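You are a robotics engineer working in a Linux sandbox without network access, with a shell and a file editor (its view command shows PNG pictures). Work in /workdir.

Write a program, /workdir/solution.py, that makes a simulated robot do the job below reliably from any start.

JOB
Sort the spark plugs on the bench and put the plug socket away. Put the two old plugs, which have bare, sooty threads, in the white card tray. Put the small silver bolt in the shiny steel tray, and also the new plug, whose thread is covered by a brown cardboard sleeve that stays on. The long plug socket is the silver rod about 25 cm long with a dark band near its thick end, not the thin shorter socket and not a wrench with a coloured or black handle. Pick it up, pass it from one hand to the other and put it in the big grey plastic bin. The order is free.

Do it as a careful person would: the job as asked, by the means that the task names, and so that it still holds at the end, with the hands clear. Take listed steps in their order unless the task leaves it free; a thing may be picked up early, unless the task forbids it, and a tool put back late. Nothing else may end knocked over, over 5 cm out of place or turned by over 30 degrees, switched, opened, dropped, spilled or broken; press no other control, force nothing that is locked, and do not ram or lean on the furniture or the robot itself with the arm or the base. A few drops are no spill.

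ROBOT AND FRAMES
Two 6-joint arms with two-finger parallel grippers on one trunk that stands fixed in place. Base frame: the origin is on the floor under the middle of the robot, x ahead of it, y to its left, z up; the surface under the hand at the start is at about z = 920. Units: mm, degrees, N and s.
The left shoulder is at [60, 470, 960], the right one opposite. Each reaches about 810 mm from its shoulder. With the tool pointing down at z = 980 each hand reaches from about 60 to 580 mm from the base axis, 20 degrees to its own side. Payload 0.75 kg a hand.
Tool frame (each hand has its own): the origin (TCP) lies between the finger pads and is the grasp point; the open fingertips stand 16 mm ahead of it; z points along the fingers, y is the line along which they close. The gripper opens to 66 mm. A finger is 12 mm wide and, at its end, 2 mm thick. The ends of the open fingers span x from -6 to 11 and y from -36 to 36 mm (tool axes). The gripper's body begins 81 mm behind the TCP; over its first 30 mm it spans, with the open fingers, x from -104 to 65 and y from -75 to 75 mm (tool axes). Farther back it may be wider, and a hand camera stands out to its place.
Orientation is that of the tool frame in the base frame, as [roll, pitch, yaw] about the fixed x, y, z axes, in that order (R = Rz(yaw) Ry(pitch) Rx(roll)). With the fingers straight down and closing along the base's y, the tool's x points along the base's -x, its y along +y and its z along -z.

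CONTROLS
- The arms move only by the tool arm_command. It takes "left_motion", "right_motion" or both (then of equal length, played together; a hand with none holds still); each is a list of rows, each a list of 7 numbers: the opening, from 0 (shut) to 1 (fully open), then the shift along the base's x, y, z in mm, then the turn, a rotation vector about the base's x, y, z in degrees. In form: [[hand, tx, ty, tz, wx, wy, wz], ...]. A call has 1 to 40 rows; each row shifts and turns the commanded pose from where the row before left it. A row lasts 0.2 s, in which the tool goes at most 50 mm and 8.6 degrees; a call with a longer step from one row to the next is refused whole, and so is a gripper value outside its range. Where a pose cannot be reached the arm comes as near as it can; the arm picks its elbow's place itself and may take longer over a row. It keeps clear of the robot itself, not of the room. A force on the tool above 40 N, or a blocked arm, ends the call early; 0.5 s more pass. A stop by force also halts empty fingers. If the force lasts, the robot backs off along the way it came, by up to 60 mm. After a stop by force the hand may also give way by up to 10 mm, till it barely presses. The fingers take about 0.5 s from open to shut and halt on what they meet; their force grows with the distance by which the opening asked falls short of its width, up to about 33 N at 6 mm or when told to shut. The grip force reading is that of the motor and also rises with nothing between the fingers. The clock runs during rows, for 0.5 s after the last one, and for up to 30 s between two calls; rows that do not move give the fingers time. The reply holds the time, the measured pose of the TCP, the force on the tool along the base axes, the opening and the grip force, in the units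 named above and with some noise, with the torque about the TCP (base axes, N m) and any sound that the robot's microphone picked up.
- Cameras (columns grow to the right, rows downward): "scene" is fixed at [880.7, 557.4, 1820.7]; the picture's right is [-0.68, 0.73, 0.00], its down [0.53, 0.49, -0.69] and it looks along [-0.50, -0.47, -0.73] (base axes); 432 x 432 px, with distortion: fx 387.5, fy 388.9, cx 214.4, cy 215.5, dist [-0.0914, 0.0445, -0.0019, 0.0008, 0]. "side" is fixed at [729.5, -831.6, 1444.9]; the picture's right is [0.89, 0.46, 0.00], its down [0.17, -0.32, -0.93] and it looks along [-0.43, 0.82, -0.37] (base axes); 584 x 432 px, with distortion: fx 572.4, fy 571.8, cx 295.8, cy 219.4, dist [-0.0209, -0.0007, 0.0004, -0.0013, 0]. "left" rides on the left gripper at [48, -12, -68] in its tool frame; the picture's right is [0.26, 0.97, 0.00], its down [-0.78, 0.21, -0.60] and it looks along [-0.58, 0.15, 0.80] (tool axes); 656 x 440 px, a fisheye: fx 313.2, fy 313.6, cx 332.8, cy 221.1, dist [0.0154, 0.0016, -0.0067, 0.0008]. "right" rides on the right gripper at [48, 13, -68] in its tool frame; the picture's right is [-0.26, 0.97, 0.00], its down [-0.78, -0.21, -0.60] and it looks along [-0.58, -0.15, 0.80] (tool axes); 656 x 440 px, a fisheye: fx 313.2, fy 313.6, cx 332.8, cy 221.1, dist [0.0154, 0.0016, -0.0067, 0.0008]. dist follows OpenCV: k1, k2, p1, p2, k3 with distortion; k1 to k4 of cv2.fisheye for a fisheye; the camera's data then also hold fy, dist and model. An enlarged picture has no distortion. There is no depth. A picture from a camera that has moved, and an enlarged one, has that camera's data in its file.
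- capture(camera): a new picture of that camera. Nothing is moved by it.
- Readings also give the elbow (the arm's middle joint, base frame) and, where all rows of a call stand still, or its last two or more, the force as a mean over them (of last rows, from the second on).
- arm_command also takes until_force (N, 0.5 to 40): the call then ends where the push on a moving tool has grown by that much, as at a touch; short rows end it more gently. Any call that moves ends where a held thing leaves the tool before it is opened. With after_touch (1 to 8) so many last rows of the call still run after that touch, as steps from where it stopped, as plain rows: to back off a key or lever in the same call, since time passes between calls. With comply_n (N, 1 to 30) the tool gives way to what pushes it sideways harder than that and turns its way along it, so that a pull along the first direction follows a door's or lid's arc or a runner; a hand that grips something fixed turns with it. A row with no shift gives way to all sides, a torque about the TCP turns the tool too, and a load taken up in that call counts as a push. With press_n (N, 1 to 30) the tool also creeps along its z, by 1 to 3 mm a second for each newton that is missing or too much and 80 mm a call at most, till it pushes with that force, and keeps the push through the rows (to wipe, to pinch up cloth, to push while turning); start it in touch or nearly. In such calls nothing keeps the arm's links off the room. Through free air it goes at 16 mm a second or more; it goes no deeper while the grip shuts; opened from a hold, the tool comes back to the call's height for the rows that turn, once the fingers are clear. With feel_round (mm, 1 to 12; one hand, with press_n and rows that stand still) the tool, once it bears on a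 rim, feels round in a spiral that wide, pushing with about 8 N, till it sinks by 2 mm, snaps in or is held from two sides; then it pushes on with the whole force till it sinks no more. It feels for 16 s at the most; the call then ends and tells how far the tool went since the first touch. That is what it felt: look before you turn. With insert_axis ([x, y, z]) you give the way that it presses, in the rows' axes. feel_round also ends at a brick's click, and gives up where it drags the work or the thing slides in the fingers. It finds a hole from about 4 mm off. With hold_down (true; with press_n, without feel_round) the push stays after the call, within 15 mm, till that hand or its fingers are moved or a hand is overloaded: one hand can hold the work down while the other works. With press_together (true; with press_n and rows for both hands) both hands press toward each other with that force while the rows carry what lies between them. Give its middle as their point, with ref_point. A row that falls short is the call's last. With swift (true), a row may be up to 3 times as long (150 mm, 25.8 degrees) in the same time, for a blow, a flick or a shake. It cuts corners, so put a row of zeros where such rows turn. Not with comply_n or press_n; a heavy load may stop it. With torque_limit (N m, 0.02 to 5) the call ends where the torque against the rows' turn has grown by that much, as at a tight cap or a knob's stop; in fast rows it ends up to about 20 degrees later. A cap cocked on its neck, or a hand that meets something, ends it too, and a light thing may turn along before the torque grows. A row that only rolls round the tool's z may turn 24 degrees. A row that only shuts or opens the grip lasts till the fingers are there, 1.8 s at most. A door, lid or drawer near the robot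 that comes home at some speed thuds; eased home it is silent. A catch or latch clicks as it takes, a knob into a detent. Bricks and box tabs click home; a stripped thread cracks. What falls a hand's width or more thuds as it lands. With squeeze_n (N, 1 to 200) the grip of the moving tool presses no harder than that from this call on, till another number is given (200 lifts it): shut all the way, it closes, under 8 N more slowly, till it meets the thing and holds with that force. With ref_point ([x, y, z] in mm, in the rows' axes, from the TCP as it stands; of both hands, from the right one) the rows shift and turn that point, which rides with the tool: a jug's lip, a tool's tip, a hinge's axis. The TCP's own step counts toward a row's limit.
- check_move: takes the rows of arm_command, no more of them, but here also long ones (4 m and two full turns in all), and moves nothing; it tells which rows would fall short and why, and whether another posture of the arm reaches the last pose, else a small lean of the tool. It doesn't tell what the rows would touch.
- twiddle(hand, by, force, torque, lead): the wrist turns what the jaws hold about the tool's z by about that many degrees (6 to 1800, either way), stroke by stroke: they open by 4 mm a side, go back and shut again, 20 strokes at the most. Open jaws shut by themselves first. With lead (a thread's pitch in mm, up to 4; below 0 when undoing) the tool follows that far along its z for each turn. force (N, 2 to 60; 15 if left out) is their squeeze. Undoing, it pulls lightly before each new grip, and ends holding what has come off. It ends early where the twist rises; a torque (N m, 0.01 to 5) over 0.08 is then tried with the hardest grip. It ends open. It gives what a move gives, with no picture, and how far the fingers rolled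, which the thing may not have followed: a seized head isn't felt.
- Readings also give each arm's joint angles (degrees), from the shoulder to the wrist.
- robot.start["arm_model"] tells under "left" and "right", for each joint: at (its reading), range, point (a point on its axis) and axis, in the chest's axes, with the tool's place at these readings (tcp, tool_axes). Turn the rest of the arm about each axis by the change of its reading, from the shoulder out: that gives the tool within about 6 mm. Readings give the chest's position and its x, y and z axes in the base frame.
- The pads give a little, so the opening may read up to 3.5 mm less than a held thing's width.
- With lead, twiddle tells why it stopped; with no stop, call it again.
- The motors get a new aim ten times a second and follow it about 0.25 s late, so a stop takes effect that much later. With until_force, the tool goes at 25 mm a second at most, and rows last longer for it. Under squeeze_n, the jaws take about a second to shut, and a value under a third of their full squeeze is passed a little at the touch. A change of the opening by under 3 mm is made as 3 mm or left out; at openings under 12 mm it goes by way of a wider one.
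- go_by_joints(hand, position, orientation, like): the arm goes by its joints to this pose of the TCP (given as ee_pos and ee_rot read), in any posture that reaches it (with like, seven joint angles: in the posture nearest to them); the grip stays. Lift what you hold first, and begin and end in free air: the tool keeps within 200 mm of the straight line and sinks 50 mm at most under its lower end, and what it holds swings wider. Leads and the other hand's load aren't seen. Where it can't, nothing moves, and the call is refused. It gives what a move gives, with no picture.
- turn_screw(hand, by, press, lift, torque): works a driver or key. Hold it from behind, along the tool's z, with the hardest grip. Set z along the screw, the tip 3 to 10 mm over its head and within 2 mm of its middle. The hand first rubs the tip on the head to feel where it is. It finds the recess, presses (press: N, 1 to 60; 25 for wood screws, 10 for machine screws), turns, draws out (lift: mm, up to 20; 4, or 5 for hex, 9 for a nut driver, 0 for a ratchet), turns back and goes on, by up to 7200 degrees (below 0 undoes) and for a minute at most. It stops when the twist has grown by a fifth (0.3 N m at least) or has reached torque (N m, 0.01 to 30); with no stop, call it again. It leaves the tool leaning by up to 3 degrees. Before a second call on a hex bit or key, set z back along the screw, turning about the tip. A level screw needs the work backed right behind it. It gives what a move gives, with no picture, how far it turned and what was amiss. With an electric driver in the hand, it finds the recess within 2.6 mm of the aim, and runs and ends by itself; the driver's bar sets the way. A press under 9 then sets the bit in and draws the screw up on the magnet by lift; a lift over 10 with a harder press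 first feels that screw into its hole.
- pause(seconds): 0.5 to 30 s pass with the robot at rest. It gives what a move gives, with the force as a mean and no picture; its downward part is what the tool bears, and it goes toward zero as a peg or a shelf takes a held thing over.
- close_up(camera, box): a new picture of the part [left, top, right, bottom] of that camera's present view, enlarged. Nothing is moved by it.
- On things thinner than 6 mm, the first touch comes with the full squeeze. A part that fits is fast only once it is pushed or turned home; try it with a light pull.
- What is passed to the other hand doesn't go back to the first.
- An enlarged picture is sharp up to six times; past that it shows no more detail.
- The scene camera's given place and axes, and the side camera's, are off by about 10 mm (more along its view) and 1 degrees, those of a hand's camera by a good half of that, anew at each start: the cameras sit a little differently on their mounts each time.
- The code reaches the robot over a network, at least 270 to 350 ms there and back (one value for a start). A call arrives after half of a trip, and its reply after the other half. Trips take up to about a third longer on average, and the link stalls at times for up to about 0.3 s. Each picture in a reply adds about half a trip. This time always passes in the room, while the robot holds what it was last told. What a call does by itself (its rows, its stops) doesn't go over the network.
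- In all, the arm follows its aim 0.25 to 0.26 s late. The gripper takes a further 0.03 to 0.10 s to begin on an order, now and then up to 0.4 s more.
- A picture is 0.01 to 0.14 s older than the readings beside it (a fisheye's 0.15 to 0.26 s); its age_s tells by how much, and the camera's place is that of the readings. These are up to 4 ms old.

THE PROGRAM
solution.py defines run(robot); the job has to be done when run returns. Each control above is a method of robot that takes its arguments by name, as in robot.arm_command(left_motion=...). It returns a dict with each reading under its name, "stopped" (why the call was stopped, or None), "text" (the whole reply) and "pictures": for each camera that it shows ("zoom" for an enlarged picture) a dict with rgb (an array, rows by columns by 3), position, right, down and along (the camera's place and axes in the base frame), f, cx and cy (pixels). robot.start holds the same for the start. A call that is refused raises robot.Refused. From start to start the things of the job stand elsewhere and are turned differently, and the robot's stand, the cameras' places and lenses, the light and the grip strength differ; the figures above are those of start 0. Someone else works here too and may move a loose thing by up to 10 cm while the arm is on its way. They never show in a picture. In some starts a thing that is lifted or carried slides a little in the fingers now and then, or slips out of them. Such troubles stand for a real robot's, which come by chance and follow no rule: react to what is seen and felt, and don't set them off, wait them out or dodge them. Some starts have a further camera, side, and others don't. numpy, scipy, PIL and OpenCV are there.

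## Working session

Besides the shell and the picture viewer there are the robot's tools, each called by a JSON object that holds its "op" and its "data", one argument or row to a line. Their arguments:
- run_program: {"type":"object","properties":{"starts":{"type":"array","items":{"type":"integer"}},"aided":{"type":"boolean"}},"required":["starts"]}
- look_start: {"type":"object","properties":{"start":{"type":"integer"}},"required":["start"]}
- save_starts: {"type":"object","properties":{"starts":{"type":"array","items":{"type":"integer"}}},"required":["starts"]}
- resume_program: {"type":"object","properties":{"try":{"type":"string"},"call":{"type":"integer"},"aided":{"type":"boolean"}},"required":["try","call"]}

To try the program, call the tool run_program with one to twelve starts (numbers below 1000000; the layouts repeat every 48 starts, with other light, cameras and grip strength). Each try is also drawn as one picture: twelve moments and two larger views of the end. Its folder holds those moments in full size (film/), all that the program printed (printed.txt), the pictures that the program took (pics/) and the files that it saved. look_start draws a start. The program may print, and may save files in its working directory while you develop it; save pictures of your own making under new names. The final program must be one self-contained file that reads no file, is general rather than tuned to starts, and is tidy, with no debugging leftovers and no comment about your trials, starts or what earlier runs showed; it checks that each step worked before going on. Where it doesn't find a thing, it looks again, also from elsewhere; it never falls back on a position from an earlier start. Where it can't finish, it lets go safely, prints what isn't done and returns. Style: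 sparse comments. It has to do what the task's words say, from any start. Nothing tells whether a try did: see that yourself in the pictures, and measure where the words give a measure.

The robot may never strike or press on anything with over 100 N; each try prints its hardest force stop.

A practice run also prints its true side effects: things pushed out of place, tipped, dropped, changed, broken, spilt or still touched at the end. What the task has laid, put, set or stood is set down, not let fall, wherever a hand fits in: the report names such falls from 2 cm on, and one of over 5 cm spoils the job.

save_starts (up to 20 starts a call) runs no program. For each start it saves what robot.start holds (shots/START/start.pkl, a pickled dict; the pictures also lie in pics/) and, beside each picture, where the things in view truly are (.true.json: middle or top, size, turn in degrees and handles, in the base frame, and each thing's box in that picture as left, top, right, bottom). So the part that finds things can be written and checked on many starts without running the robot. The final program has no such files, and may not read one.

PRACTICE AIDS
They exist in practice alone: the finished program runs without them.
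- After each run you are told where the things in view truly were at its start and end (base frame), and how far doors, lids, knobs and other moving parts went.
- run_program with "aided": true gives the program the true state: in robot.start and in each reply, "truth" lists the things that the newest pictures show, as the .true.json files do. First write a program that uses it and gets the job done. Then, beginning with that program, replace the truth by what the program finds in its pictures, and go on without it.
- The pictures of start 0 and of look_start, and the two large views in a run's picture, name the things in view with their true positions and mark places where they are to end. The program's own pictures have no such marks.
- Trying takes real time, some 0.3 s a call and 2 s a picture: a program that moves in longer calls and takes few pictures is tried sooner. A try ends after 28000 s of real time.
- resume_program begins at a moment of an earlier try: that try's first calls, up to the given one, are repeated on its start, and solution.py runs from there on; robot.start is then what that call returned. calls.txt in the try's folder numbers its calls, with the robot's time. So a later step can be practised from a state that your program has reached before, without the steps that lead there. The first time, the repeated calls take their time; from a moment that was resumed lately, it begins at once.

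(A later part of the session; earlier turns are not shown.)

```bash
cd /workdir/dev; cat p1_geometry.py p2_camera.py
```

```text
"""Sorts the spark plugs and the bolt into their trays, hands the plug socket over and lays it in the bin.

Units are mm and degrees; poses are 4 x 4 matrices in the base frame unless a name says otherwise.
"""
import collections
import copy
import itertools

import cv2
import numpy as np
from scipy.spatial import cKDTree
from scipy.spatial.transform import Rotation

BENCH = 920.0
UP = np.array([0.0, 0.0, 1.0])
SIDE = {'left': 1.0, 'right': -1.0}
OTHER = {'left': 'right', 'right': 'left'}
SHOULDER = {hand: np.array([60.0, 470.0 * side, 960.0]) for hand, side in SIDE.items()}
UPPER_ARM, FOREARM, WRIST = np.array([60.0, 0.0, 300.0]), 300.0, 200.0
JOINT_LOW = np.array([-120.0, -95.0, 28.0, -160.0, 10.0, -166.0])
JOINT_HIGH = np.array([120.0, 65.0, 168.0, 160.0, 120.0, 166.0])
STRETCHED = 48.0  # with the elbow straighter than this, joint friction reads as a large force
FULL_OPEN = 66.0
PAD = np.array([3.0, 0.0, 16.0])  # midway between the fingertips, in the tool frame


class Trouble(Exception):
    """A step didn't work out."""


class Stopped(Trouble):
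    """A move ended early."""


class OutOfReach(Trouble):
    """No plan gets the hand to where it has to go."""


# ---------------------------------------------------------------- geometry

def turn(axis, angle):
    """Rotation matrices about the coordinate axis 0, 1 or 2."""
    a = np.radians(angle)
    i, j = (axis + 1) % 3, (axis + 2) % 3
    R = np.zeros(np.shape(a) + (3, 3))
    R[..., axis, axis] = 1
    R[..., i, i] = R[..., j, j] = np.cos(a)
    R[..., j, i], R[..., i, j] = np.sin(a), -np.sin(a)
    return R


def pose(R=np.eye(3), p=(0, 0, 0)):
    T = np.zeros(np.broadcast_shapes(np.shape(R)[:-2], np.shape(p)[:-1]) + (4, 4))
    T[..., :3, :3], T[..., :3, 3], T[..., 3, 3] = R, p, 1
    return T


def inverse(T):
    R = np.swapaxes(T[..., :3, :3], -1, -2)
    return pose(R, -(R @ T[..., :3, 3:])[..., 0])


def carry(T, points):
    return np.asarray(points, float) @ np.swapaxes(T[..., :3, :3], -1, -2) + T[..., None, :3, 3]


def shifted(T, step):
    return pose(T[..., :3, :3], T[..., :3, 3] + step)


def spin(vector):
    return Rotation.from_rotvec(vector, degrees=True).as_matrix()


def nudged(T, change):
    """T shifted by change[:3] and turned about its own origin by change[3:]."""
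    return pose(spin(change[..., 3:]) @ T[..., :3, :3], T[..., :3, 3] + change[..., :3])


def between(A, B):
    """The shift and rotation vector that lead from A to B."""
    twist = Rotation.from_matrix(B[:3, :3] @ A[:3, :3].T).as_rotvec(degrees=True)
    return np.r_[B[:3, 3] - A[:3, 3], twist]


def length(v):
    return np.linalg.norm(v, axis=-1)


def ramp(value, low, high):
    return np.clip((value - low) / (high - low), 0, 1)


def forward(q):
    """The tool's pose and the elbow's place, relative to the shoulder."""
    heading = turn(2, q[..., 0])
    elbow = heading @ turn(1, q[..., 1]) @ UPPER_ARM
    fore = heading @ turn(1, q[..., 1] + q[..., 2])
    R = fore @ turn(2, q[..., 3]) @ turn(1, q[..., 4]) @ turn(2, q[..., 5])
    return pose(R, elbow + FOREARM * fore[..., 2] + WRIST * R[..., 2]), elbow


def backward(T):
    """Joint angles for a tool pose relative to the shoulder; where it is too far, the elbow is out of range."""
    w = T[..., :3, 3] - WRIST * T[..., :3, 2]
    a, b, d = length(UPPER_ARM), FOREARM, length(w)
    heading = np.degrees(np.arctan2(w[..., 1], w[..., 0]))
    slope = np.arctan2(length(w[..., :2]), w[..., 2])
    upper = slope - np.arccos(np.clip((a * a + d * d - b * b) / (2 * a * d), -1, 1))
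    fore = np.degrees(slope + np.arccos(np.clip((b * b + d * d - a * a) / (2 * b * d), -1, 1)))
    shoulder = np.degrees(upper - np.arctan2(UPPER_ARM[0], UPPER_ARM[2]))
    M = turn(1, -fore) @ turn(2, -heading) @ T[..., :3, :3]
    wrist = np.degrees([np.arctan2(M[..., 1, 2], M[..., 0, 2]), np.arccos(np.clip(M[..., 2, 2], -1, 1)),
                        np.arctan2(M[..., 2, 1], -M[..., 2, 0])])
    return np.stack([heading, shoulder, fore - shoulder - 0.3 * np.maximum(d - a - b, 0), *wrist], -1)


def along_path(corners, stride):
    """Joint angles along straight legs between corners, at most about a stride apart at the tool."""
    path = []
    for a, b in zip(corners, corners[1:]):
        tools = forward(np.linspace(a, b, 9))[0]
        longest = max(length(np.diff(tools[:, :3, 3], axis=0)).max() * 8 / stride, length(b - a) / 7, 1e-3)
        path += list(np.linspace(a, b, int(np.ceil(longest)) + 1)[1:])
    return path


def joint_room(q):
    return np.minimum(q - JOINT_LOW, JOINT_HIGH - q).min(-1)


def evolve(score, seeds, spread, rng, rounds=10, brood=30, shrink=0.08):
    """Improves each seed by a narrowing random search; returns them with their scores, best first."""
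    X = np.array(seeds, float)
    for k in np.geomspace(1, shrink, rounds):
        Y = X[:, None] + rng.normal(size=(len(X), brood, X.shape[1])) * spread * k
        Y[:, 0] = X
        marks = score(Y.reshape(-1, X.shape[1])).reshape(len(X), brood)
        X, best = Y[np.arange(len(X)), marks.argmax(1)], marks.max(1)
    order = np.argsort(-best)
    return X[order], best[order]


def in_batches(function, X, size=3000):
    return np.concatenate([function(X[i:i + size]) for i in range(0, len(X), size)])


# ---------------------------------------------------------------- pictures

def blur(image, sigma):
    return cv2.GaussianBlur(image, (0, 0), sigma)


def shrunk(mask, size):
    return cv2.erode(mask.astype(np.uint8), np.ones((size, size))) > 0


def stated_pose(picture):
    axes = np.stack([picture['right'], picture['down'], picture['along']], 1)
    return pose(Rotation.from_matrix(axes).as_matrix(), picture['position'])


def project(picture, eye, points):
    d = (np.asarray(points, float) - eye[:3, 3]) @ eye[:3, :3]
    x, y, z = d[..., 0], d[..., 1], d[..., 2]
    k = picture.get('dist')
    if picture.get('model') == 'fisheye':
        r = np.hypot(x, y) + 1e-9
        angle = np.arctan2(r, z)
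        t = np.minimum(angle ** 2, 1.7)
        gain = angle * (1 + t * (k[0] + t * (k[1] + t * (k[2] + t * k[3])))) / r
        u, v = x * gain, y * gain
    else:
        u, v = x / np.maximum(z, 1), y / np.maximum(z, 1)
        if k is not None:
            t = np.minimum(u * u + v * v, 1)
            gain = 1 + t * (k[0] + t * (k[1] + t * k[4]))
            u, v = (u * gain + 2 * k[2] * u * v + k[3] * (t + 2 * u * u),
                    v * gain + 2 * k[3] * u * v + k[2] * (t + 2 * v * v))
    pixels = np.stack([picture['f'] * u + picture['cx'], picture.get('fy', picture['f']) * v + picture['cy']], -1)
    return np.clip(pixels, -2e4, 2e4).astype(np.float32)


def stitch(tiles):
    """One large picture out of close-ups of a fixed camera."""
    f = float(np.median([t['f'] for t in tiles]))
    corners = np.array([(np.array([[0, 0], t['rgb'].shape[1::-1]]) - [t['cx'], t['cy']]) * f / t['f'] for t in tiles])
    low = corners.min((0, 1))
    size = tuple(int(n) for n in corners.max((0, 1)) - low)
    total = np.zeros(size[::-1] + (4,), np.float32)
    for tile, (corner, _) in zip(tiles, corners):
        layer = np.dstack([tile['rgb'], np.ones(tile['rgb'].shape[:2])]).astype(np.float32)
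        total += cv2.warpAffine(layer, np.c_[np.eye(2) * f / tile['f'], corner - low], size)
    rgb = (total[..., :3] / np.maximum(total[..., 3:], 1e-3)).astype(np.uint8)
    return {'rgb': rgb, 'f': f, 'cx': -low[0], 'cy': -low[1], 'covered': total[..., 3] > 0.5}


class Grid:
    """A rectangle of the bench, sampled with rows along x and columns along y."""

    def __init__(self, low, high, step):
        self.low, self.step = np.array(low, float), step
        axes = [np.arange(a, b, step) for a, b in zip(low, high)]
        self.xy = np.stack(np.meshgrid(*axes, indexing='ij'), -1)

    def points(self, height=0.0):
        return np.dstack([self.xy, np.full(self.xy.shape[:2], BENCH + height)])

    def read(self, layer, xy):
        index = ((xy - self.low) / self.step).astype(np.float32)
        return cv2.remap(layer, index[..., 1], index[..., 0], cv2.INTER_LINEAR, borderMode=cv2.BORDER_REPLICATE)


class View:
    """A picture with its camera's pose, as brightness, yellowness and redness relative to the bench's wood."""

    def __init__(self, picture, eye, hidden=()):
        self.picture, self.eye = picture, eye
        rgb = np.log(blur(picture['rgb'].astype(np.float32), 0.7) + 6)
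        rows, columns = np.indices(rgb.shape[:2])
        self.seen = np.array(picture.get('covered', rows >= 0), np.uint8)
        if picture.get('model') == 'fisheye':
            self.seen[np.hypot(columns - picture['cx'], rows - picture['cy']) > 1.04 * picture['f']] = 0
        self.seen = self.around(hidden)
        light, yellow, red = rgb.mean(-1), rgb[..., 0] - rgb[..., 2], rgb[..., 0] - rgb[..., 1]
        woody = (self.seen > 0) & (yellow > 0.15) & (red > -0.02) & (red < 0.65 * yellow) & (light > 3.9)
        if woody.sum() < 500:
            woody = rows >= 0
        for _ in range(2):
            tone = [np.median(layer[woody][::5]) for layer in (light, yellow, red)]
            woody &= yellow >= min(0.7 * tone[1], tone[1])
        scale = max(tone[1], 0.25)
        off_hue = red - tone[2] - (yellow - tone[1]) * tone[2] / scale
        self.colour = np.dstack([light - tone[0], (yellow - tone[1]) / scale, off_hue]).astype(np.float32)

    def around(self, parts):
        seen = self.seen.copy()
        for part in parts:
            ahead = part[(part - self.eye[:3, 3]) @ self.eye[:3, 2] > 3]
            if len(ahead) > 2:
                cv2.fillConvexPoly(seen, cv2.convexHull(self.pixels(ahead).astype(np.int32)), 0)
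        return seen

    def without(self, parts):
        """The same view, blind where these convex parts show."""
        view = copy.copy(self)
        view.seen = self.around(parts)
        return view

    def into(self, hull, walls, floor):
        """The view into a container, with its floor taken for the bench."""
        view = self.without(walls)
        view.seen, view.eye = view.seen & ~self.around([hull]), inverse(floor) @ self.eye
        return view

    def pixels(self, points):
        return project(self.picture, self.eye, points)

    def flat(self, grid, height=0.0, coarsest=4.5, flattest=0.0):
        """The picture laid on a level plane; its fourth layer tells what was seen finely and steeply enough."""
        points = grid.points(height)
        pixels = self.pixels(points)
        colour, seen = (cv2.remap(layer, pixels, None, cv2.INTER_LINEAR) for layer in (self.colour, self.seen))
        distance, drop = length(points - self.eye[:3, 3]), self.eye[2, 3] - BENCH - height
        usable = (distance ** 2 < coarsest * self.picture['f'] * drop) & (drop > flattest * distance)
        return np.dstack([colour, seen * usable])


def wood_of(sheet):
    """How much each spot looks like bare bench, from 0 to 1."""
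    light, yellow, off_hue = sheet[..., 0], sheet[..., 1], sheet[..., 2]
    return (ramp(yellow, -0.6, -0.35) * ramp(light, -1.3, -0.9) * ramp(abs(off_hue), 0.16, 0.09)
            * ramp(yellow, 1.3, 0.9))


def grain_of(sheet, mask):
    """The wood's pattern as slopes along x and y, each scaled to its local strength."""
    weight = mask.astype(np.float32)

    def mean(layer, sigma):
        return blur(layer * weight, sigma) / (blur(weight, sigma) + 1e-4)

    pattern = mean(sheet[..., 0], 1.5) - mean(sheet[..., 0], 8)
    slopes = [g / np.sqrt(mean(g * g, 10) + 1e-6) for g in np.gradient(pattern)]
    return np.dstack(slopes) * shrunk(mask, 3)[..., None]


def ground_shift(points, centre):
    """How points laid on the bench move as the camera at centre shifts and turns."""
    ray = points - centre
    slide = np.zeros((len(points), 2, 3))
    slide[:, 0, 0] = slide[:, 1, 1] = 1
    slide[:, :, 2] = -ray[:, :2] / ray[:, 2:]
    return np.concatenate([slide, np.radians(np.cross(ray[:, None], slide))], 2)


def match_grain(view, chart, spread, rng):
    """Corrects a view's pose till its wood grain lies on the chart's; returns the fit and the points that share in it."""
    ahead = view.eye[:2, 3] + 130 * view.eye[:2, 2]
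    grid = Grid(ahead - 340, ahead + 340, 2.0)
    points = grid.points()

    def bare(sheet):
        return shrunk((wood_of(sheet) > 0.7) & (sheet[..., 3] > 0.99), 5)

    known = chart.flat(grid)
    known_bare, half = bare(known), 12
    known_grain = grain_of(known, known_bare)
    for reach in (int(10 + 7 * spread[3]), 7):
        sheet = view.flat(grid)
        mask = bare(sheet)
        grain, padded = grain_of(sheet, mask), np.pad(known_grain, ((reach, reach), (reach, reach), (0, 0)))
        starts = range(0, len(mask) - 2 * half, 16)
        cells = [(i, j) for i in starts for j in starts if mask[i:i + 2 * half, j:j + 2 * half].mean() > 0.35]
        if len(cells) < 5:
            return 0.0, None
        size = 2 * (half + reach)
        fits = np.array([cv2.matchTemplate(padded[i:i + size, j:j + size], grain[i:i + 2 * half, j:j + 2 * half],
                                           cv2.TM_CCORR) for i, j in cells]) / (8 * half ** 2)
        fits = np.pad(fits, ((0, 0), (1, 1), (1, 1)))
        shift = ground_shift(np.array([points[i + half, j + half] for i, j in cells]), view.eye[:3, 3]) / grid.step

        def score(X):
            index = np.rint(X @ shift.reshape(-1, 6).T).astype(int).reshape(len(X), -1, 2) + reach + 1
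            index = np.clip(index, 0, 2 * reach + 2)
            return fits[np.arange(len(cells)), index[..., 0], index[..., 1]].sum(1) - 0.05 * length(X / spread) ** 2

        seeds = rng.normal(size=(20000, 6)) * spread
        seeds = seeds[np.argsort(-in_batches(score, seeds))[:60]]
        view.eye = nudged(view.eye, evolve(score, seeds, spread / 2, rng, 14, 40)[0][0])
        spread = np.array([3, 3, 3, 0.7, 0.7, 0.7])
    for _ in range(4):
        sheet = view.flat(grid)
        mask = bare(sheet) & known_bare
        a, b = grain_of(sheet, mask), grain_of(known, mask)
        mask = shrunk(mask, 5)
        if mask.sum() < 1500:
            return 0.0, None
        slopes = np.stack([g[mask] for g in np.gradient((a + b) / 2, grid.step, axis=(0, 1))], -1)
        A = (slopes @ ground_shift(points[mask], view.eye[:3, 3])).reshape(-1, 6)
        miss = (a - b)[mask].ravel()
        weighted = A.T / (1 + miss ** 2)
        view.eye = nudged(view.eye, 1.4 * np.linalg.solve(weighted @ A + np.eye(6), weighted @ miss))
    return min(np.corrcoef(a[mask][:, k], b[mask][:, k])[0, 1] for k in (0, 1)), points[mask]


# ---------------------------------------------------------------- calibration

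def finger_edges():
    """Points on the outline of the open fingers' ends as the hand camera sees it, and the outline's direction."""
    points, ways = [], []
    for side in (1, -1):
        for a, b, count in (((-1.9, 33, 16), (-16.4, 36.9, -25), 10), ((7.9, 33, 16), (-1.9, 33, 16), 4),
                            ((13.5, 47.1, -12), (7.9, 35, 16), 8)):
            a, b = np.multiply(a, (1, side, 1)), np.multiply(b, (1, side, 1))
            points += list(np.linspace(a, b, count + 2)[1:-1])
            ways += [(b - a) * side / length(b - a)] * count
    return np.array(points), np.array(ways)


class Rig:
    """Where the hands and cameras truly are: their errors are fitted to all pictures matched so far."""
    SCENE_SPREAD = [10, 10, 10, 1, 1, 1]
    # joint zeros, the shoulder's place and turn, the camera's place and turn about the fingertips
    ARM_SPREAD = [0.7, 0.7, 0.7, 2, 2, 2, 2, 2, 2, 0.3, 0.3, 0.3, 0.6, 0.6, 1, 0.5, 0.5, 0.5]
    SPREAD = np.array(SCENE_SPREAD + 2 * ARM_SPREAD)

    def __init__(self, scene_picture):
        self.stated = stated_pose(scene_picture)
        self.errors = np.zeros(len(self.SPREAD))
        self.matches = {hand: [] for hand in SIDE}
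        self.mounts = {}
        for hand, s in SIDE.items():
            axes = [[0.256 * s, -0.7756, -0.577], [0.9667, 0.2054 * s, 0.1528 * s], [0, -0.5968, 0.8024]]
            self.mounts[hand] = pose(Rotation.from_matrix(axes).as_matrix(), [47.6, -12.5 * s, -68.1])

    def arm_errors(self, hand, errors=None):
        errors = self.errors if errors is None else errors
        return errors[6:24] if hand == 'left' else errors[24:]

    def scene(self, errors=None):
        return nudged(self.stated, (self.errors if errors is None else errors)[:6])

    def base(self, hand, errors=None):
        return nudged(pose(p=SHOULDER[hand]), self.arm_errors(hand, errors)[6:12])

    def tool(self, hand, q, errors=None):
        return self.base(hand, errors) @ forward(q + self.arm_errors(hand, errors)[:6])[0]

    def elbow(self, hand, q):
        return forward(q)[1] + SHOULDER[hand]

    def joints(self, hand, T):
        return backward(inverse(self.base(hand)) @ T) - self.arm_errors(hand)[:6]

    def eye(self, hand, q, errors=None):
        play = nudged(pose(p=PAD), self.arm_errors(hand, errors)[12:]) @ pose(p=-PAD)
        return self.tool(hand, q, errors) @ play @ self.mounts[hand]

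    def fit_mount(self, hand, pictures, rng):
        """Finds the camera's place on the hand from the outline of the open fingers; tells how well it shows."""
        light = blur(np.log(np.max([p['rgb'].mean(-1) for p in pictures], 0) + 10).astype(np.float32), 1.0)
        points, ways = finger_edges()

        def contrast(X, gap):
            u, ahead = (project(pictures[0], self.mounts[hand], p - X[:, None]) for p in (points, points + ways))
            normal = (ahead - u)[..., ::-1] * np.float32([-gap, gap]) / length(ahead - u)[..., None]
            outer, inner = (cv2.remap(light, v[..., 0], v[..., 1], cv2.INTER_LINEAR) for v in (u + normal, u - normal))
            return np.clip(np.exp(outer) - np.exp(inner), -30, 25 * gap).mean(1) / (25 * gap)

        seeds = rng.normal(size=(6000, 3)) * [6, 5, 9]
        seeds = seeds[np.argsort(-contrast(seeds, 5))[:10]]
        seeds, marks = evolve(lambda X: contrast(X, 3), seeds, np.array([1.5, 1.5, 2.5]), rng)
        found = evolve(lambda X: contrast(X, 1.2), seeds[:3], np.array([0.6, 0.6, 1.0]), rng)[0][0]
        if marks[0] > 0.45:
            self.mounts[hand] = shifted(self.mounts[hand], found)
        return marks[0]

    def misses(self, hand, errors):
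        q, from_hand, from_scene, slack = (np.array(column) for column in zip(*self.matches[hand]))

        def on_bench(eye, rays):
            centre = eye[..., None, :3, 3]
            rays = carry(eye, rays) - centre
            return centre[..., :2] + rays[..., :2] * (BENCH - centre[..., 2:]) / rays[..., 2:]

        return (on_bench(self.eye(hand, q, errors), from_hand) - on_bench(self.scene(errors), from_scene)) / slack

    def learn(self, hand, q, eye, scene, points, rng):
        """Takes in that the cameras at eye and scene both saw these bench points."""
        points = points[rng.choice(len(points), 16)]
        ray = points - eye[:3, 3]
        slack = 1.5 + 0.004 * length(ray) ** 2 / -ray[:, 2]
        self.matches[hand].append((q, carry(inverse(eye), points), carry(inverse(scene), points), slack[:, None]))

        def misses(errors):
            return np.concatenate([self.misses(h, errors).reshape(-1, 32) for h in SIDE if self.matches[h]])

        for _ in range(3):
            now = misses(self.errors)
            slopes = np.array([misses(self.errors + 0.01 * step) - now for step in np.diag(self.SPREAD)]) / 0.01
            trust = 1 / np.sqrt(1 + (now ** 2).mean(1, keepdims=True))
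            A, b = (slopes * trust).reshape(len(slopes), -1), (now * trust).ravel()
            self.errors -= self.SPREAD * np.linalg.solve(A @ A.T + np.eye(len(A)), A @ b + self.errors / self.SPREAD)
```

```bash
cd /workdir/dev; cat p5_arm.py
```

```text
# ---------------------------------------------------------------- moving

def steps_between(A, B, stride, angle):
    change = between(A, B)
    return int(np.ceil(max(length(change[:3]) / stride, length(change[3:]) / angle, 1e-3)))


class Arm:
    """One arm. Each joint rests short of its aim by a lag that depends on the way it came; the lags are learned."""
    LAGS = np.array([[-0.15, -0.25, -0.1, -0.15, -0.1, -0.1], [0.15, 1.85, 0.9, 0.1, 0.3, 0.1]])  # rising, falling

    def __init__(self, robot, hand, rig):
        self.robot, self.hand, self.rig = robot, hand, rig
        self.read(robot.start)
        self.aim, self.opening, self.grasp, self.way = self.q, FULL_OPEN, None, None
        self.lags, self.aim_known = self.LAGS.copy(), True

    def read(self, reply):
        R = Rotation.from_euler('xyz', reply[f'{self.hand}_ee_rot'], degrees=True).as_matrix()
        self.q = backward(pose(R, reply[f'{self.hand}_ee_pos'] - SHOULDER[self.hand]))
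        self.width, self.posture = reply[f'{self.hand}_grip_width'], reply[f'{self.hand}_joint angles']

    @property
    def tool(self):
        return self.rig.tool(self.hand, self.q)

    def parts(self):
        return arm_parts(self.hand, self.tool, self.rig.elbow(self.hand, self.q), self.width)

    def load(self):
        """The hull of what the hand holds, as a list."""
        if not self.grasp:
            return []
        return [block(self.tool @ inverse(self.grasp.grip), self.grasp.kind.size[[0, 1, 1]] + 5)]

    def obstacles(self):
        tool, elbow = self.tool, self.rig.elbow(self.hand, self.q)
        tip, base, palm, wrist = carry(tool, [(0, 0, 0), (0, 0, -50), (-15, 0, -105), (0, 0, -WRIST)])
        held = [Capsule(*self.grasp.points(tool)[[0, -1]], 10)] if self.grasp else []
        return held + [Capsule(tip, base, 22), Capsule(palm, (palm + wrist) / 2, 80), Capsule(wrist, elbow, 50)]

    def send(self, aims):
        rows, last = [], forward(self.aim)[0]
        for aim in aims:
            T = forward(aim)[0]
            count = steps_between(last, T, 48, 8.3)
            rows += [[float(np.clip(self.opening / FULL_OPEN, 0, 1)), *map(float, between(last, T) / count)]] * count
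            last = T
        for i in range(0, len(rows), 40):
            reply = self.robot.arm_command(**{f'{self.hand}_motion': rows[i:i + 40]})
            self.read(reply)
            if reply['stopped'] or 'out of reach' in reply['text']:
                self.aim, self.aim_known = self.q, False
                raise Stopped(f'the {self.hand} arm was stopped ({reply["stopped"] or "out of reach"})')
        self.aim = aims[-1]

    def reset_aim(self):
        """After a stop only a move to an absolute pose tells again what the arm is aiming at."""
        if not self.aim_known:
            self.aim_known, self.aim = True, self.q - self.lags_at(self.q).mean(0)
            T = forward(self.aim)[0]
            self.read(self.robot.go_by_joints(
                hand=self.hand, position=(T[:3, 3] + SHOULDER[self.hand]).tolist(), like=list(self.posture),
                orientation=Rotation.from_matrix(T[:3, :3]).as_euler('xyz', degrees=True).tolist()))

    def lags_at(self, q):
        """The shoulder's lags grow with the arm's reach."""
        reach = length(carry(forward(q)[0], [-110 * UP])[0, :2])
        return self.lags + np.outer([0.0017, 0.005], np.eye(6)[1]) * (reach - 400)

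    def in_turns(self, path, aims):
        """Stretched out, the friction of a lifting shoulder and a bending elbow together reads as an overload.

        So there the elbow waits till the shoulder has lifted and eased off; the hand passes above its path.
        """
        lags = np.array([self.lags_at(q) for q in path])
        lifting = (path[:, 1] - aims[:, 1] > lags[:, :, 1].mean(1) + 0.4) & (np.r_[self.q[2], path[:-1, 2]] < STRETCHED)
        result, straightest = [self.aim], self.q[2]
        for q, aim, (rising, falling), lifts, goes_on in zip(path, aims, lags, lifting, [*lifting[1:], False]):
            straightest = min(straightest, q[2]) if lifts else q[2]
            if not lifts:
                result.append(aim)
                continue
            before, after = result[-1].copy(), aim.copy()
            before[2] = after[2] = straightest - falling[2] - 1.5
            result += list(np.linspace(before, after, int(abs(after - before)[1]) + 2))
            if not goes_on:
                eased, bent = after.copy(), aim.copy()
                eased[1] = bent[1] = q[1] - (rising[1] + falling[1]) / 2
                bent[2] = q[2] - rising[2]
                result += [after, eased, *np.linspace(eased, bent, int((bent - eased)[2] / 2.5) + 2)]
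                straightest = q[2]
        return result[1:]

    def follow(self, corners, stride=40, free=True):
        """Goes through these joint angles; only a move that ends in free air tells about the lags."""
        path = along_path([self.q, *corners], stride)
        at, aims, sense = self.q, [self.aim], np.zeros(6)
        for q in path:
            moves = abs(q - at) > 0.1
            at, sense = np.where(moves, q, at), np.where(moves, np.sign(q - at), sense)
            aims.append(np.where(moves, q - np.where(sense > 0, *self.lags_at(q)), aims[-1]))
        aims = self.in_turns(np.array(path), np.array(aims[1:]))
        self.send(aims + aims[-1:])
        if free and self.aim_known and self.q[2] > STRETCHED + 4:
            surprise = (self.q - self.aim - self.lags_at(self.q)) * [sense > 0, sense < 0]
            if abs(surprise[:, [0, 1]]).max() > 3:
                raise Stopped(f'something holds the {self.hand} arm back')
            self.lags = np.clip(self.lags + 0.5 * surprise, self.LAGS - 1.3, self.LAGS + 1.3)

    def relax(self):
        """Stops pressing; the joints' friction keeps the hand where it is."""
        self.send([self.q - self.lags_at(self.q).mean(0)] * 2)

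    def miss(self, T):
        return (carry(self.tool, [PAD]) - carry(T, [PAD]))[0]

    def slide(self, tools, stride=20, free=True):
        self.follow([self.rig.joints(self.hand, T) for T in tools], stride, free)

    def touch_down(self, T, depth):
        """Aims a little below a pose, which presses by a few newtons at most; tells how far above it the hand stays."""
        self.slide([shifted(T, -depth * UP)], free=False)
        return self.miss(T)[2]

    def home_in(self, T, tolerance=3):
        for _ in range(4):
            if length(self.miss(T)) > tolerance:
                self.slide([T])

    def holds(self, grasp):
        return 3 < self.width < 2 * grasp.kind.size[1] + 9

    def withdraw(self):
        """Leaves by the way it came in; with a load, no higher than it must."""
        if self.way:
            clear, above, midway = self.way[:3]
            self.slide([midway, above] if length(self.miss(above)) > length(between(midway, above)[:3]) else [above])
            self.home_in(above, 7)
            if not self.grasp:
                self.slide([clear])
            self.way = None

    def set_opening(self, opening):
        self.opening = opening
        self.send([self.aim] * 3)

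    def let_go(self, opening=22):
        self.grasp = None
        self.set_opening(max(self.width + 11, opening))

    def lower_and_let_go(self):
        """Lowers what the hand holds till it meets something, and opens."""
        self.way = [self.tool] * 3
        drop = self.load()[0][:, 2].min() + 5 - BENCH
        for depth in np.linspace(0, drop, int(drop / 12) + 2)[1:]:
            goal = shifted(self.way[0], -depth * UP)
            self.slide([goal], 10, free=False)
            if self.miss(goal)[2] > 8:
                break
        self.let_go()
```

```bash
cd /workdir/dev; cat p7_job.py
```

```text
# ---------------------------------------------------------------- the job

PARKED = np.array([0.0, -30.0, 92.0, 0.0, 112.0, 0.0])
ORDER = [NEW_PLUG, BOLT, OLD_PLUG, SOCKET]
MOST_SETBACKS = 8


class Job:
    def __init__(self, robot):
        self.robot, self.rng = robot, np.random.default_rng(0)
        self.rig = Rig(robot.start['pictures']['scene'])
        self.arms = {hand: Arm(robot, hand, self.rig) for hand in SIDE}
        self.sight = Sight(robot, self.arms, self.rig, self.rng)
        self.planner, self.bench = Planner(self.rig, self.rng), Bench(self.rng)
        self.receiver = self.faced = self.task = self.origin = None
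        self.setbacks = collections.Counter()

    # moving about

    def go(self, arm, q):
        if abs(q - arm.q).max() > 2.5:
            obstacles = self.bench.obstacles() + self.arms[OTHER[arm.hand]].obstacles()
            opening = max(arm.width, arm.opening)
            arm.follow(self.planner.route(arm.hand, arm.q, q, opening, obstacles, arm.grasp), 30 if arm.grasp else 40)

    def travel(self, arm, tool):
        arm.withdraw()
        self.go(arm, self.rig.joints(arm.hand, tool))
        arm.home_in(tool, 6)

    def park(self, *arms):
        for arm in arms or self.arms.values():
            if not arm.grasp:
                arm.withdraw()
                self.go(arm, PARKED)

    def work_with(self, hand):
        self.park(self.arms[OTHER[hand]])
        return self.arms[hand]

    def holder(self):
        return next((arm for arm in self.arms.values() if arm.grasp), None)

    # getting to know the bench

    def look_at(self, xy, hands=SIDE, distance=250):
        """A close view of a spot from the nearest hand that gets one, as a list."""
        arm = self.aim_camera(xy, hands, distance)
        return [self.sight.from_hand(arm)] if arm else []

    def aim_camera(self, xy, hands, distance):
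        point = np.r_[xy, BENCH]
        for hand in sorted(hands, key=lambda hand: length(point - SHOULDER[hand])):
            plan = self.planner.plan_look(hand, point, distance, self.bench.obstacles(), self.arms[hand].grasp)
            if plan.cost < UNFIT:
                arm = self.work_with(hand)
                arm.opening = 0 if arm.grasp else FULL_OPEN
                self.travel(arm, plan.way[0])
                return arm
        return None

    def calibrate(self, arm):
        hand = arm.hand
        pictures = [self.robot.start['pictures'][hand], self.sight.capture(arm)]
        for x, y, yaw in ((370, 400, 0), (400, 270, -35), (330, 200, -70), (380, 520, 30)):
            if len(self.rig.matches[hand]) < 2:
                arm.slide([pose(turn(2, yaw * SIDE[hand]) @ turn(1, -10) @ DOWN, (x, y * SIDE[hand], 1160))], 40)
                pictures.append(self.sight.capture(arm))
                if len(pictures) == 3 and not self.rig.matches[hand]:
                    self.rig.fit_mount(hand, pictures, self.rng)
                self.sight.from_hand(arm, pictures[-1])
        if not self.rig.matches[hand]:
            raise Trouble(f"the {hand} hand's camera doesn't show the bench")
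        self.park(arm)

    def survey(self):
        """Finds out afresh where everything lies."""
        self.park()
        overview = self.sight.overview()
        for arm in self.arms.values():
            if not self.rig.matches[arm.hand]:
                self.calibrate(arm)
        overview.eye, holder = self.rig.scene(), self.holder()
        if not self.bench.edge:
            self.bench.find_edge(overview)
            self.planner.edge = self.bench.edge
        self.bench.update([overview])
        self.bench.search([overview], skip=[holder.grasp.kind] if holder else [])
        if not holder:
            self.face_bin(overview)
            self.find_missing(overview)

    def find_missing(self, overview):
        """Looks from close by: at doubtful spots, where the fixed camera can't see, and then all over the bench."""
        grid = Grid((320, -600), (700, 600), 20)
        hidden = grid.xy[self.bench.blind([overview], OLD_PLUG)[0].flat(grid, 7, OLD_PLUG.coarsest)[..., 3] < 0.5]
        spots = [np.array([x, y]) for x in (390.0, 560.0) for y in np.arange(-500.0, 501, 200)]
        spots.sort(key=lambda xy: abs(xy[1]) / 30 - (length(hidden - xy) < 130).sum())
        spots += [thing.place[:2] for thing in self.bench.things if not thing.kind.home]
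        visited = []
        while self.bench.missing() and (self.bench.hints or spots) and len(visited) < 25:
            xy = self.bench.hints.pop(0) if self.bench.hints else spots.pop(0)
            if all(length(xy - other) > 40 for other in visited):
                visited.append(xy)
                for view in self.look_at(xy):
                    self.bench.update([view], xy)
                    self.bench.search([view], xy - 200, xy + 200)
                    for container in [t for t in self.bench.things if not t.kind.home and t.outside(xy) < 60]:
                        self.bench.search_in(container, [view])
                    self.face_bin(overview)
        self.bench.hints.clear()

    def face_bin(self, overview):
        """Makes sure of a newly found bin, and tells its low front from its back, by views from several sides."""
        crate, views = self.bench.first(BIN), [overview]
        if not crate or crate is self.faced:
            return
        for offset in (0, 60, -60):
            views += self.look_at(carry(crate.frame, [offset * ALONG])[0, :2], distance=340)
            overview.eye = self.rig.scene()
            seeds = crate.place + np.outer([-20, 0, 20], crate.frame[:3, 0])
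            worse, better = sorted((settle(BIN, views, seeds + flip * UP, 3, self.rng) for flip in (0, 180)),
                                   key=lambda thing: thing.score)
            crate.place = better.place
            if better.score > max(worse.score + 0.09, BIN.sure):
                break
        if better.score > BIN.sure - 0.05:
            self.faced = crate
        else:
            self.bench.things.remove(crate)

    def look_round(self, arm, target):
        """Brings a target's surroundings up to date; returns the views and whether the target shows in them."""
        middle = target.frame[:3, 3]
        views = [self.sight.from_hand(arm), self.sight.around(middle)]
        seen = target in self.bench.update(views, middle)
        if target.within and target in self.bench.things:
            seen = self.bench.track(target, views)
        return views, seen or target.kind not in WANTED

    def look_again(self, arm, target):
        """Makes sure of a target's place, if need be from a better viewpoint; tells how far it has moved."""
        before = target.place[:2]
        if not self.look_round(arm, target)[1]:
            if target not in self.bench.things:
                self.bench.things.append(target)
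            if not (self.aim_camera(before, [arm.hand], 200 + target.kind.height) and self.look_round(arm, target)[1]):
                if target in self.bench.things:
                    self.bench.forget(target)
                raise Trouble(f"the {target.kind.name} doesn't show where it was")
        return length(target.place[:2] - before)

    def stayed(self, arm, target):
        """A last look before the hand goes down."""
        before = target.place[:2]
        if target in self.bench.things and not target.within:
            found = self.bench.locate(target, [self.sight.from_hand(arm), self.sight.around(target.frame[:3, 3])])
            if found.score > target.kind.sure and length(found.place[:2] - before) > 12:
                self.bench.move(target, found.place)
                return False
        return True

    # handling

    def approach(self, arm, target, plan, replan):
        """Brings the hand close over a thing or container, looking and planning anew till that stays put."""
        first = 1 if arm.grasp else 0
        for _ in range(6):
            if plan.cost >= UNFIT:
                raise OutOfReach(f'the {target.kind.name} is out of reach')
            arm.opening = 0 if arm.grasp else FULL_OPEN
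            self.travel(arm, plan.way[first])
            hover = arm.tool
            shift = self.look_again(arm, target)
            plan = replan(plan.X if shift < 15 else None)
            if shift < 15 and plan.cost >= UNFIT:
                plan = replan(None)
            change = between(hover, plan.way[first])
            if plan.cost >= UNFIT or length(change[:3]) > 30 or length(change[3:]) > 15:
                continue
            if length(arm.miss(hover)) > 1:
                self.travel(arm, plan.way[first])
            arm.opening, arm.way = 0 if arm.grasp else target.kind.opening, plan.way
            arm.slide(plan.way[first:2])
            if arm.grasp or self.stayed(arm, target):
                arm.home_in(plan.way[1])
                return plan
            plan = replan(None)
        raise Trouble(f"the {target.kind.name} doesn't keep still")

    def check_hold(self, arm, grasp):
        if not arm.holds(grasp):
            raise Trouble(f"the {grasp.kind.name} isn't in the {arm.hand} hand")

    def pick_up(self, thing, plan, replan):
        arm = self.work_with(plan.grasp.hand)
        plan = self.approach(arm, thing, plan, lambda seed: replan(arm.hand, seed))
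        midway, goal = plan.way[2:]
        arm.slide([midway, shifted(goal, -2 * UP)], 10, free=False)
        if arm.touch_down(goal, 7) > 7 + 0.15 * abs(plan.X[3]):
            raise Trouble(f'the fingers stand on something by the {thing.kind.name}')
        # in a rolled hand the lower finger stands on the bench first, so it gets down fully only half shut
        if abs(plan.X[3]) > 9:
            arm.set_opening(2 * thing.kind.size[1] + 7)
        if arm.q[2] < STRETCHED + 4:
            arm.relax()
        arm.set_opening(0)
        self.check_hold(arm, plan.grasp)
        self.bench.things.remove(thing)
        arm.grasp, self.origin = plan.grasp, thing.place
        arm.withdraw()
        self.check_hold(arm, plan.grasp)

    def set_down(self, arm, site):
        grasp = arm.grasp

        def replan(seed):
            return self.planner.plan_put(grasp, site, self.bench.obstacles(), seed)

        way = self.approach(arm, site, replan(None), replan).way
        self.check_hold(arm, grasp)
        for tool in way[2:]:
            arm.slide([tool], 12, free=False)
            if arm.miss(tool)[2] > 4 and arm.touch_down(tool, 4) > (14 if grasp.kind is SOCKET else 7):
                raise Trouble(f'the {grasp.kind.name} meets something over the {site.kind.name}')
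        within = site if site.kind in WANTED else None
        axis = inverse(Thing.floor(grasp.kind, within)) @ arm.tool @ inverse(grasp.grip)
        thing = Thing(grasp.kind, [*axis[:2, 3], np.degrees(np.arctan2(axis[1, 0], axis[0, 0]))], within)
        self.bench.add(thing)
        arm.let_go()
        arm.withdraw()
        arm.set_opening(FULL_OPEN)
        return thing

    def check_placed(self, arm, thing):
        """Looks whether a thing lies in its container; if it doesn't show there, whether it lies beside it."""
        views, seen = self.look_round(arm, thing)
        if not seen:
            closer = self.look_at(thing.place[:2], [arm.hand], 260 if thing.kind is SOCKET else 190)
            seen, views = closer and self.bench.track(thing, closer), closer + views
        if not seen:
            middle = thing.place[:2]
            beside = spot(thing.kind, self.bench.blind(views, thing.kind, thing), middle - 150, middle + 150, self.rng)
            if beside.score > thing.kind.sure:
                thing.place, thing.within = beside.place, None
                raise Trouble(f'the {thing.kind.name} lies beside the {thing.kind.home.name}')
            print(f"The {thing.kind.name} was set down in the {thing.kind.home.name}, but doesn't show clearly there.")

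    def lay_aside(self, arm):
        """Sets what a hand holds on the bare bench, where both hands reach if there is room."""
        kind = arm.grasp.kind
        home = self.bench.first(kind.home)
        wish = np.array([400, np.clip(home.place[1], -60, 60) if home else arm.tool[1, 3]])
        for site in self.bench.free_places(kind, [self.sight.from_hand(arm), self.sight.overview()], wish, self.origin):
            if self.planner.plan_put(arm.grasp, site, self.bench.obstacles()).cost < 15:
                return self.set_down(arm, site)
        raise Trouble(f'no free place for the {kind.name}')

    def home_of(self, kind):
        home = self.bench.first(kind.home)
        if not home:
            raise OutOfReach(f'the {kind.home.name} is not to be seen')
        home.awaits = sum(t.kind.home is kind.home for t in self.bench.unsorted()) + bool(self.holder())
        return home

    def fetch(self, thing):
        """Picks a thing up in a way that suits what comes next."""
        home, passing = self.home_of(thing.kind), thing.kind is SOCKET and not self.receiver
        site = None if passing else home

        def plan_for(hand, seed=None):
            reach = (-30, -25) if passing else None
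            return self.planner.plan_pick(hand, thing, site, self.bench.obstacles(thing), seed, reach)

        def best_plan():
            plans = []
            for hand in hands:
                if not plans or plans[0].cost > 3:
                    plan = plan_for(hand)
                    if passing and plan.cost < UNFIT:
                        later = self.planner.plan_receiving(plan.grasp, home, self.bench.obstacles(thing))
                        plan = plan._replace(cost=plan.cost + later.cost)
                    plans.append(plan)
            return min(plans, key=lambda plan: plan.cost)

        hands = sorted(SIDE, key=lambda hand: length(home.frame[:3, 3] - SHOULDER[hand]), reverse=passing)
        if thing.kind is SOCKET and self.receiver:
            hands = [self.receiver]
        plan = best_plan()
        if plan.cost >= UNFIT and site:
            site = None
            plan = best_plan()
        self.pick_up(thing, plan, plan_for)

    def hand_over(self, giver):
        taker = self.arms[OTHER[giver.hand]]
        meeting = self.planner.plan_receiving(giver.grasp, self.home_of(SOCKET), self.bench.obstacles())
        if meeting.cost >= UNFIT:
            raise OutOfReach('the hands have no room to meet')
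        giving, taking = meeting.way
        self.park(taker)
        self.travel(giver, giving)
        taking = giver.tool @ inverse(giving) @ taking
        taker.opening = FULL_OPEN
        self.travel(taker, backed(taking, 70))
        self.sight.from_hand(taker)
        self.check_hold(giver, giver.grasp)
        taker.opening, taker.way = 50, [backed(taking, d) for d in (70, 60, 30)]
        taker.slide([backed(taking, 35), taking])
        taker.home_in(taking)
        taker.set_opening(0)
        self.check_hold(taker, meeting.grasp)
        self.receiver, taker.grasp, taker.way = taker.hand, meeting.grasp, None
        giver.way = [backed(giver.tool, d) for d in (70, 60, 30)]
        giver.let_go(50)
        self.park(giver)
        self.check_hold(taker, taker.grasp)

    def deliver(self, arm):
        kind = arm.grasp.kind
        if kind is SOCKET and not self.receiver:
            self.hand_over(arm)
        else:
            self.check_placed(arm, self.set_down(arm, self.home_of(kind)))

    # the course of the work

    def recover(self):
        """Takes stock of the hands after a setback and brings them into free air."""
        reply = self.robot.pause(seconds=1.5)
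        for arm in self.arms.values():
            arm.read(reply)
            if arm.grasp and not arm.holds(arm.grasp):
                self.bench.hints.insert(0, (arm.tool @ inverse(arm.grasp.grip))[:2, 3])
                arm.grasp = None
        for arm in sorted(self.arms.values(), key=lambda arm: bool(arm.grasp)):
            if not arm.grasp and arm.opening == 0:
                arm.let_go()
            arm.withdraw()
            arm.reset_aim()

    def next_thing(self):
        things = [t for t in self.bench.unsorted() if self.setbacks[t.kind] < MOST_SETBACKS
                  and self.bench.first(t.kind.home) and (self.bench.first(BIN) or self.setbacks['search'] >= 2)]
        self.rng.shuffle(things)
        return min(things, key=lambda t: (self.setbacks[t.kind], ORDER.index(t.kind)), default=None)

    def step(self, stuck):
        """Does the next part of the job; tells whether there was one."""
        holder = self.holder()
        if holder:
            self.task = holder.grasp.kind
            if stuck or self.setbacks[self.task] >= MOST_SETBACKS:
                self.lay_aside(holder)
            else:
                self.deliver(holder)
            return True
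        if self.bench.missing() and self.setbacks['search'] < 2 and not self.next_thing():
            self.setbacks['search'] += 1
            self.survey()
            return True
        thing = self.next_thing()
        if thing:
            self.task = thing.kind
            self.fetch(thing)
        return bool(thing)

    def work(self):
        troubles, in_a_row, last = 0, 0, None
        while troubles < 4 * MOST_SETBACKS and in_a_row < MOST_SETBACKS:
            try:
                if last:
                    self.recover()
                if last or not self.sight.chart:
                    self.survey()
                if not self.step(isinstance(last, OutOfReach) or in_a_row > 2):
                    break
                in_a_row, last = 0, None
            except (Trouble, self.robot.Refused) as trouble:
                print(f'Setback: {trouble}.')
                self.setbacks[self.task] += 1
                troubles, in_a_row, last = troubles + 1, in_a_row + 1, trouble

    def finish(self):
        """Lets go of anything still held, clears the hands and tells what isn't done."""
        for arm in self.arms.values():
            try:
                if arm.grasp:
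                    arm.lower_and_let_go()
                self.park(arm)
            except (Trouble, self.robot.Refused) as trouble:
                print(f"The {arm.hand} hand isn't clear: {trouble}.")
        undone = [kind for kind in self.bench.missing() if kind.home] + [thing.kind for thing in self.bench.unsorted()]
        for kind in undone:
            print(f"Not done: the {kind.name} isn't known to be in the {kind.home.name}.")
        if not self.receiver:
            print("Not done: the plug socket wasn't passed from hand to hand.")
        elif not undone:
            print('Done: the plugs and the bolt are in their trays, and the plug socket is in the bin.')


def run(robot):
    job = Job(robot)
    try:
        job.work()
    finally:
        job.finish()
```

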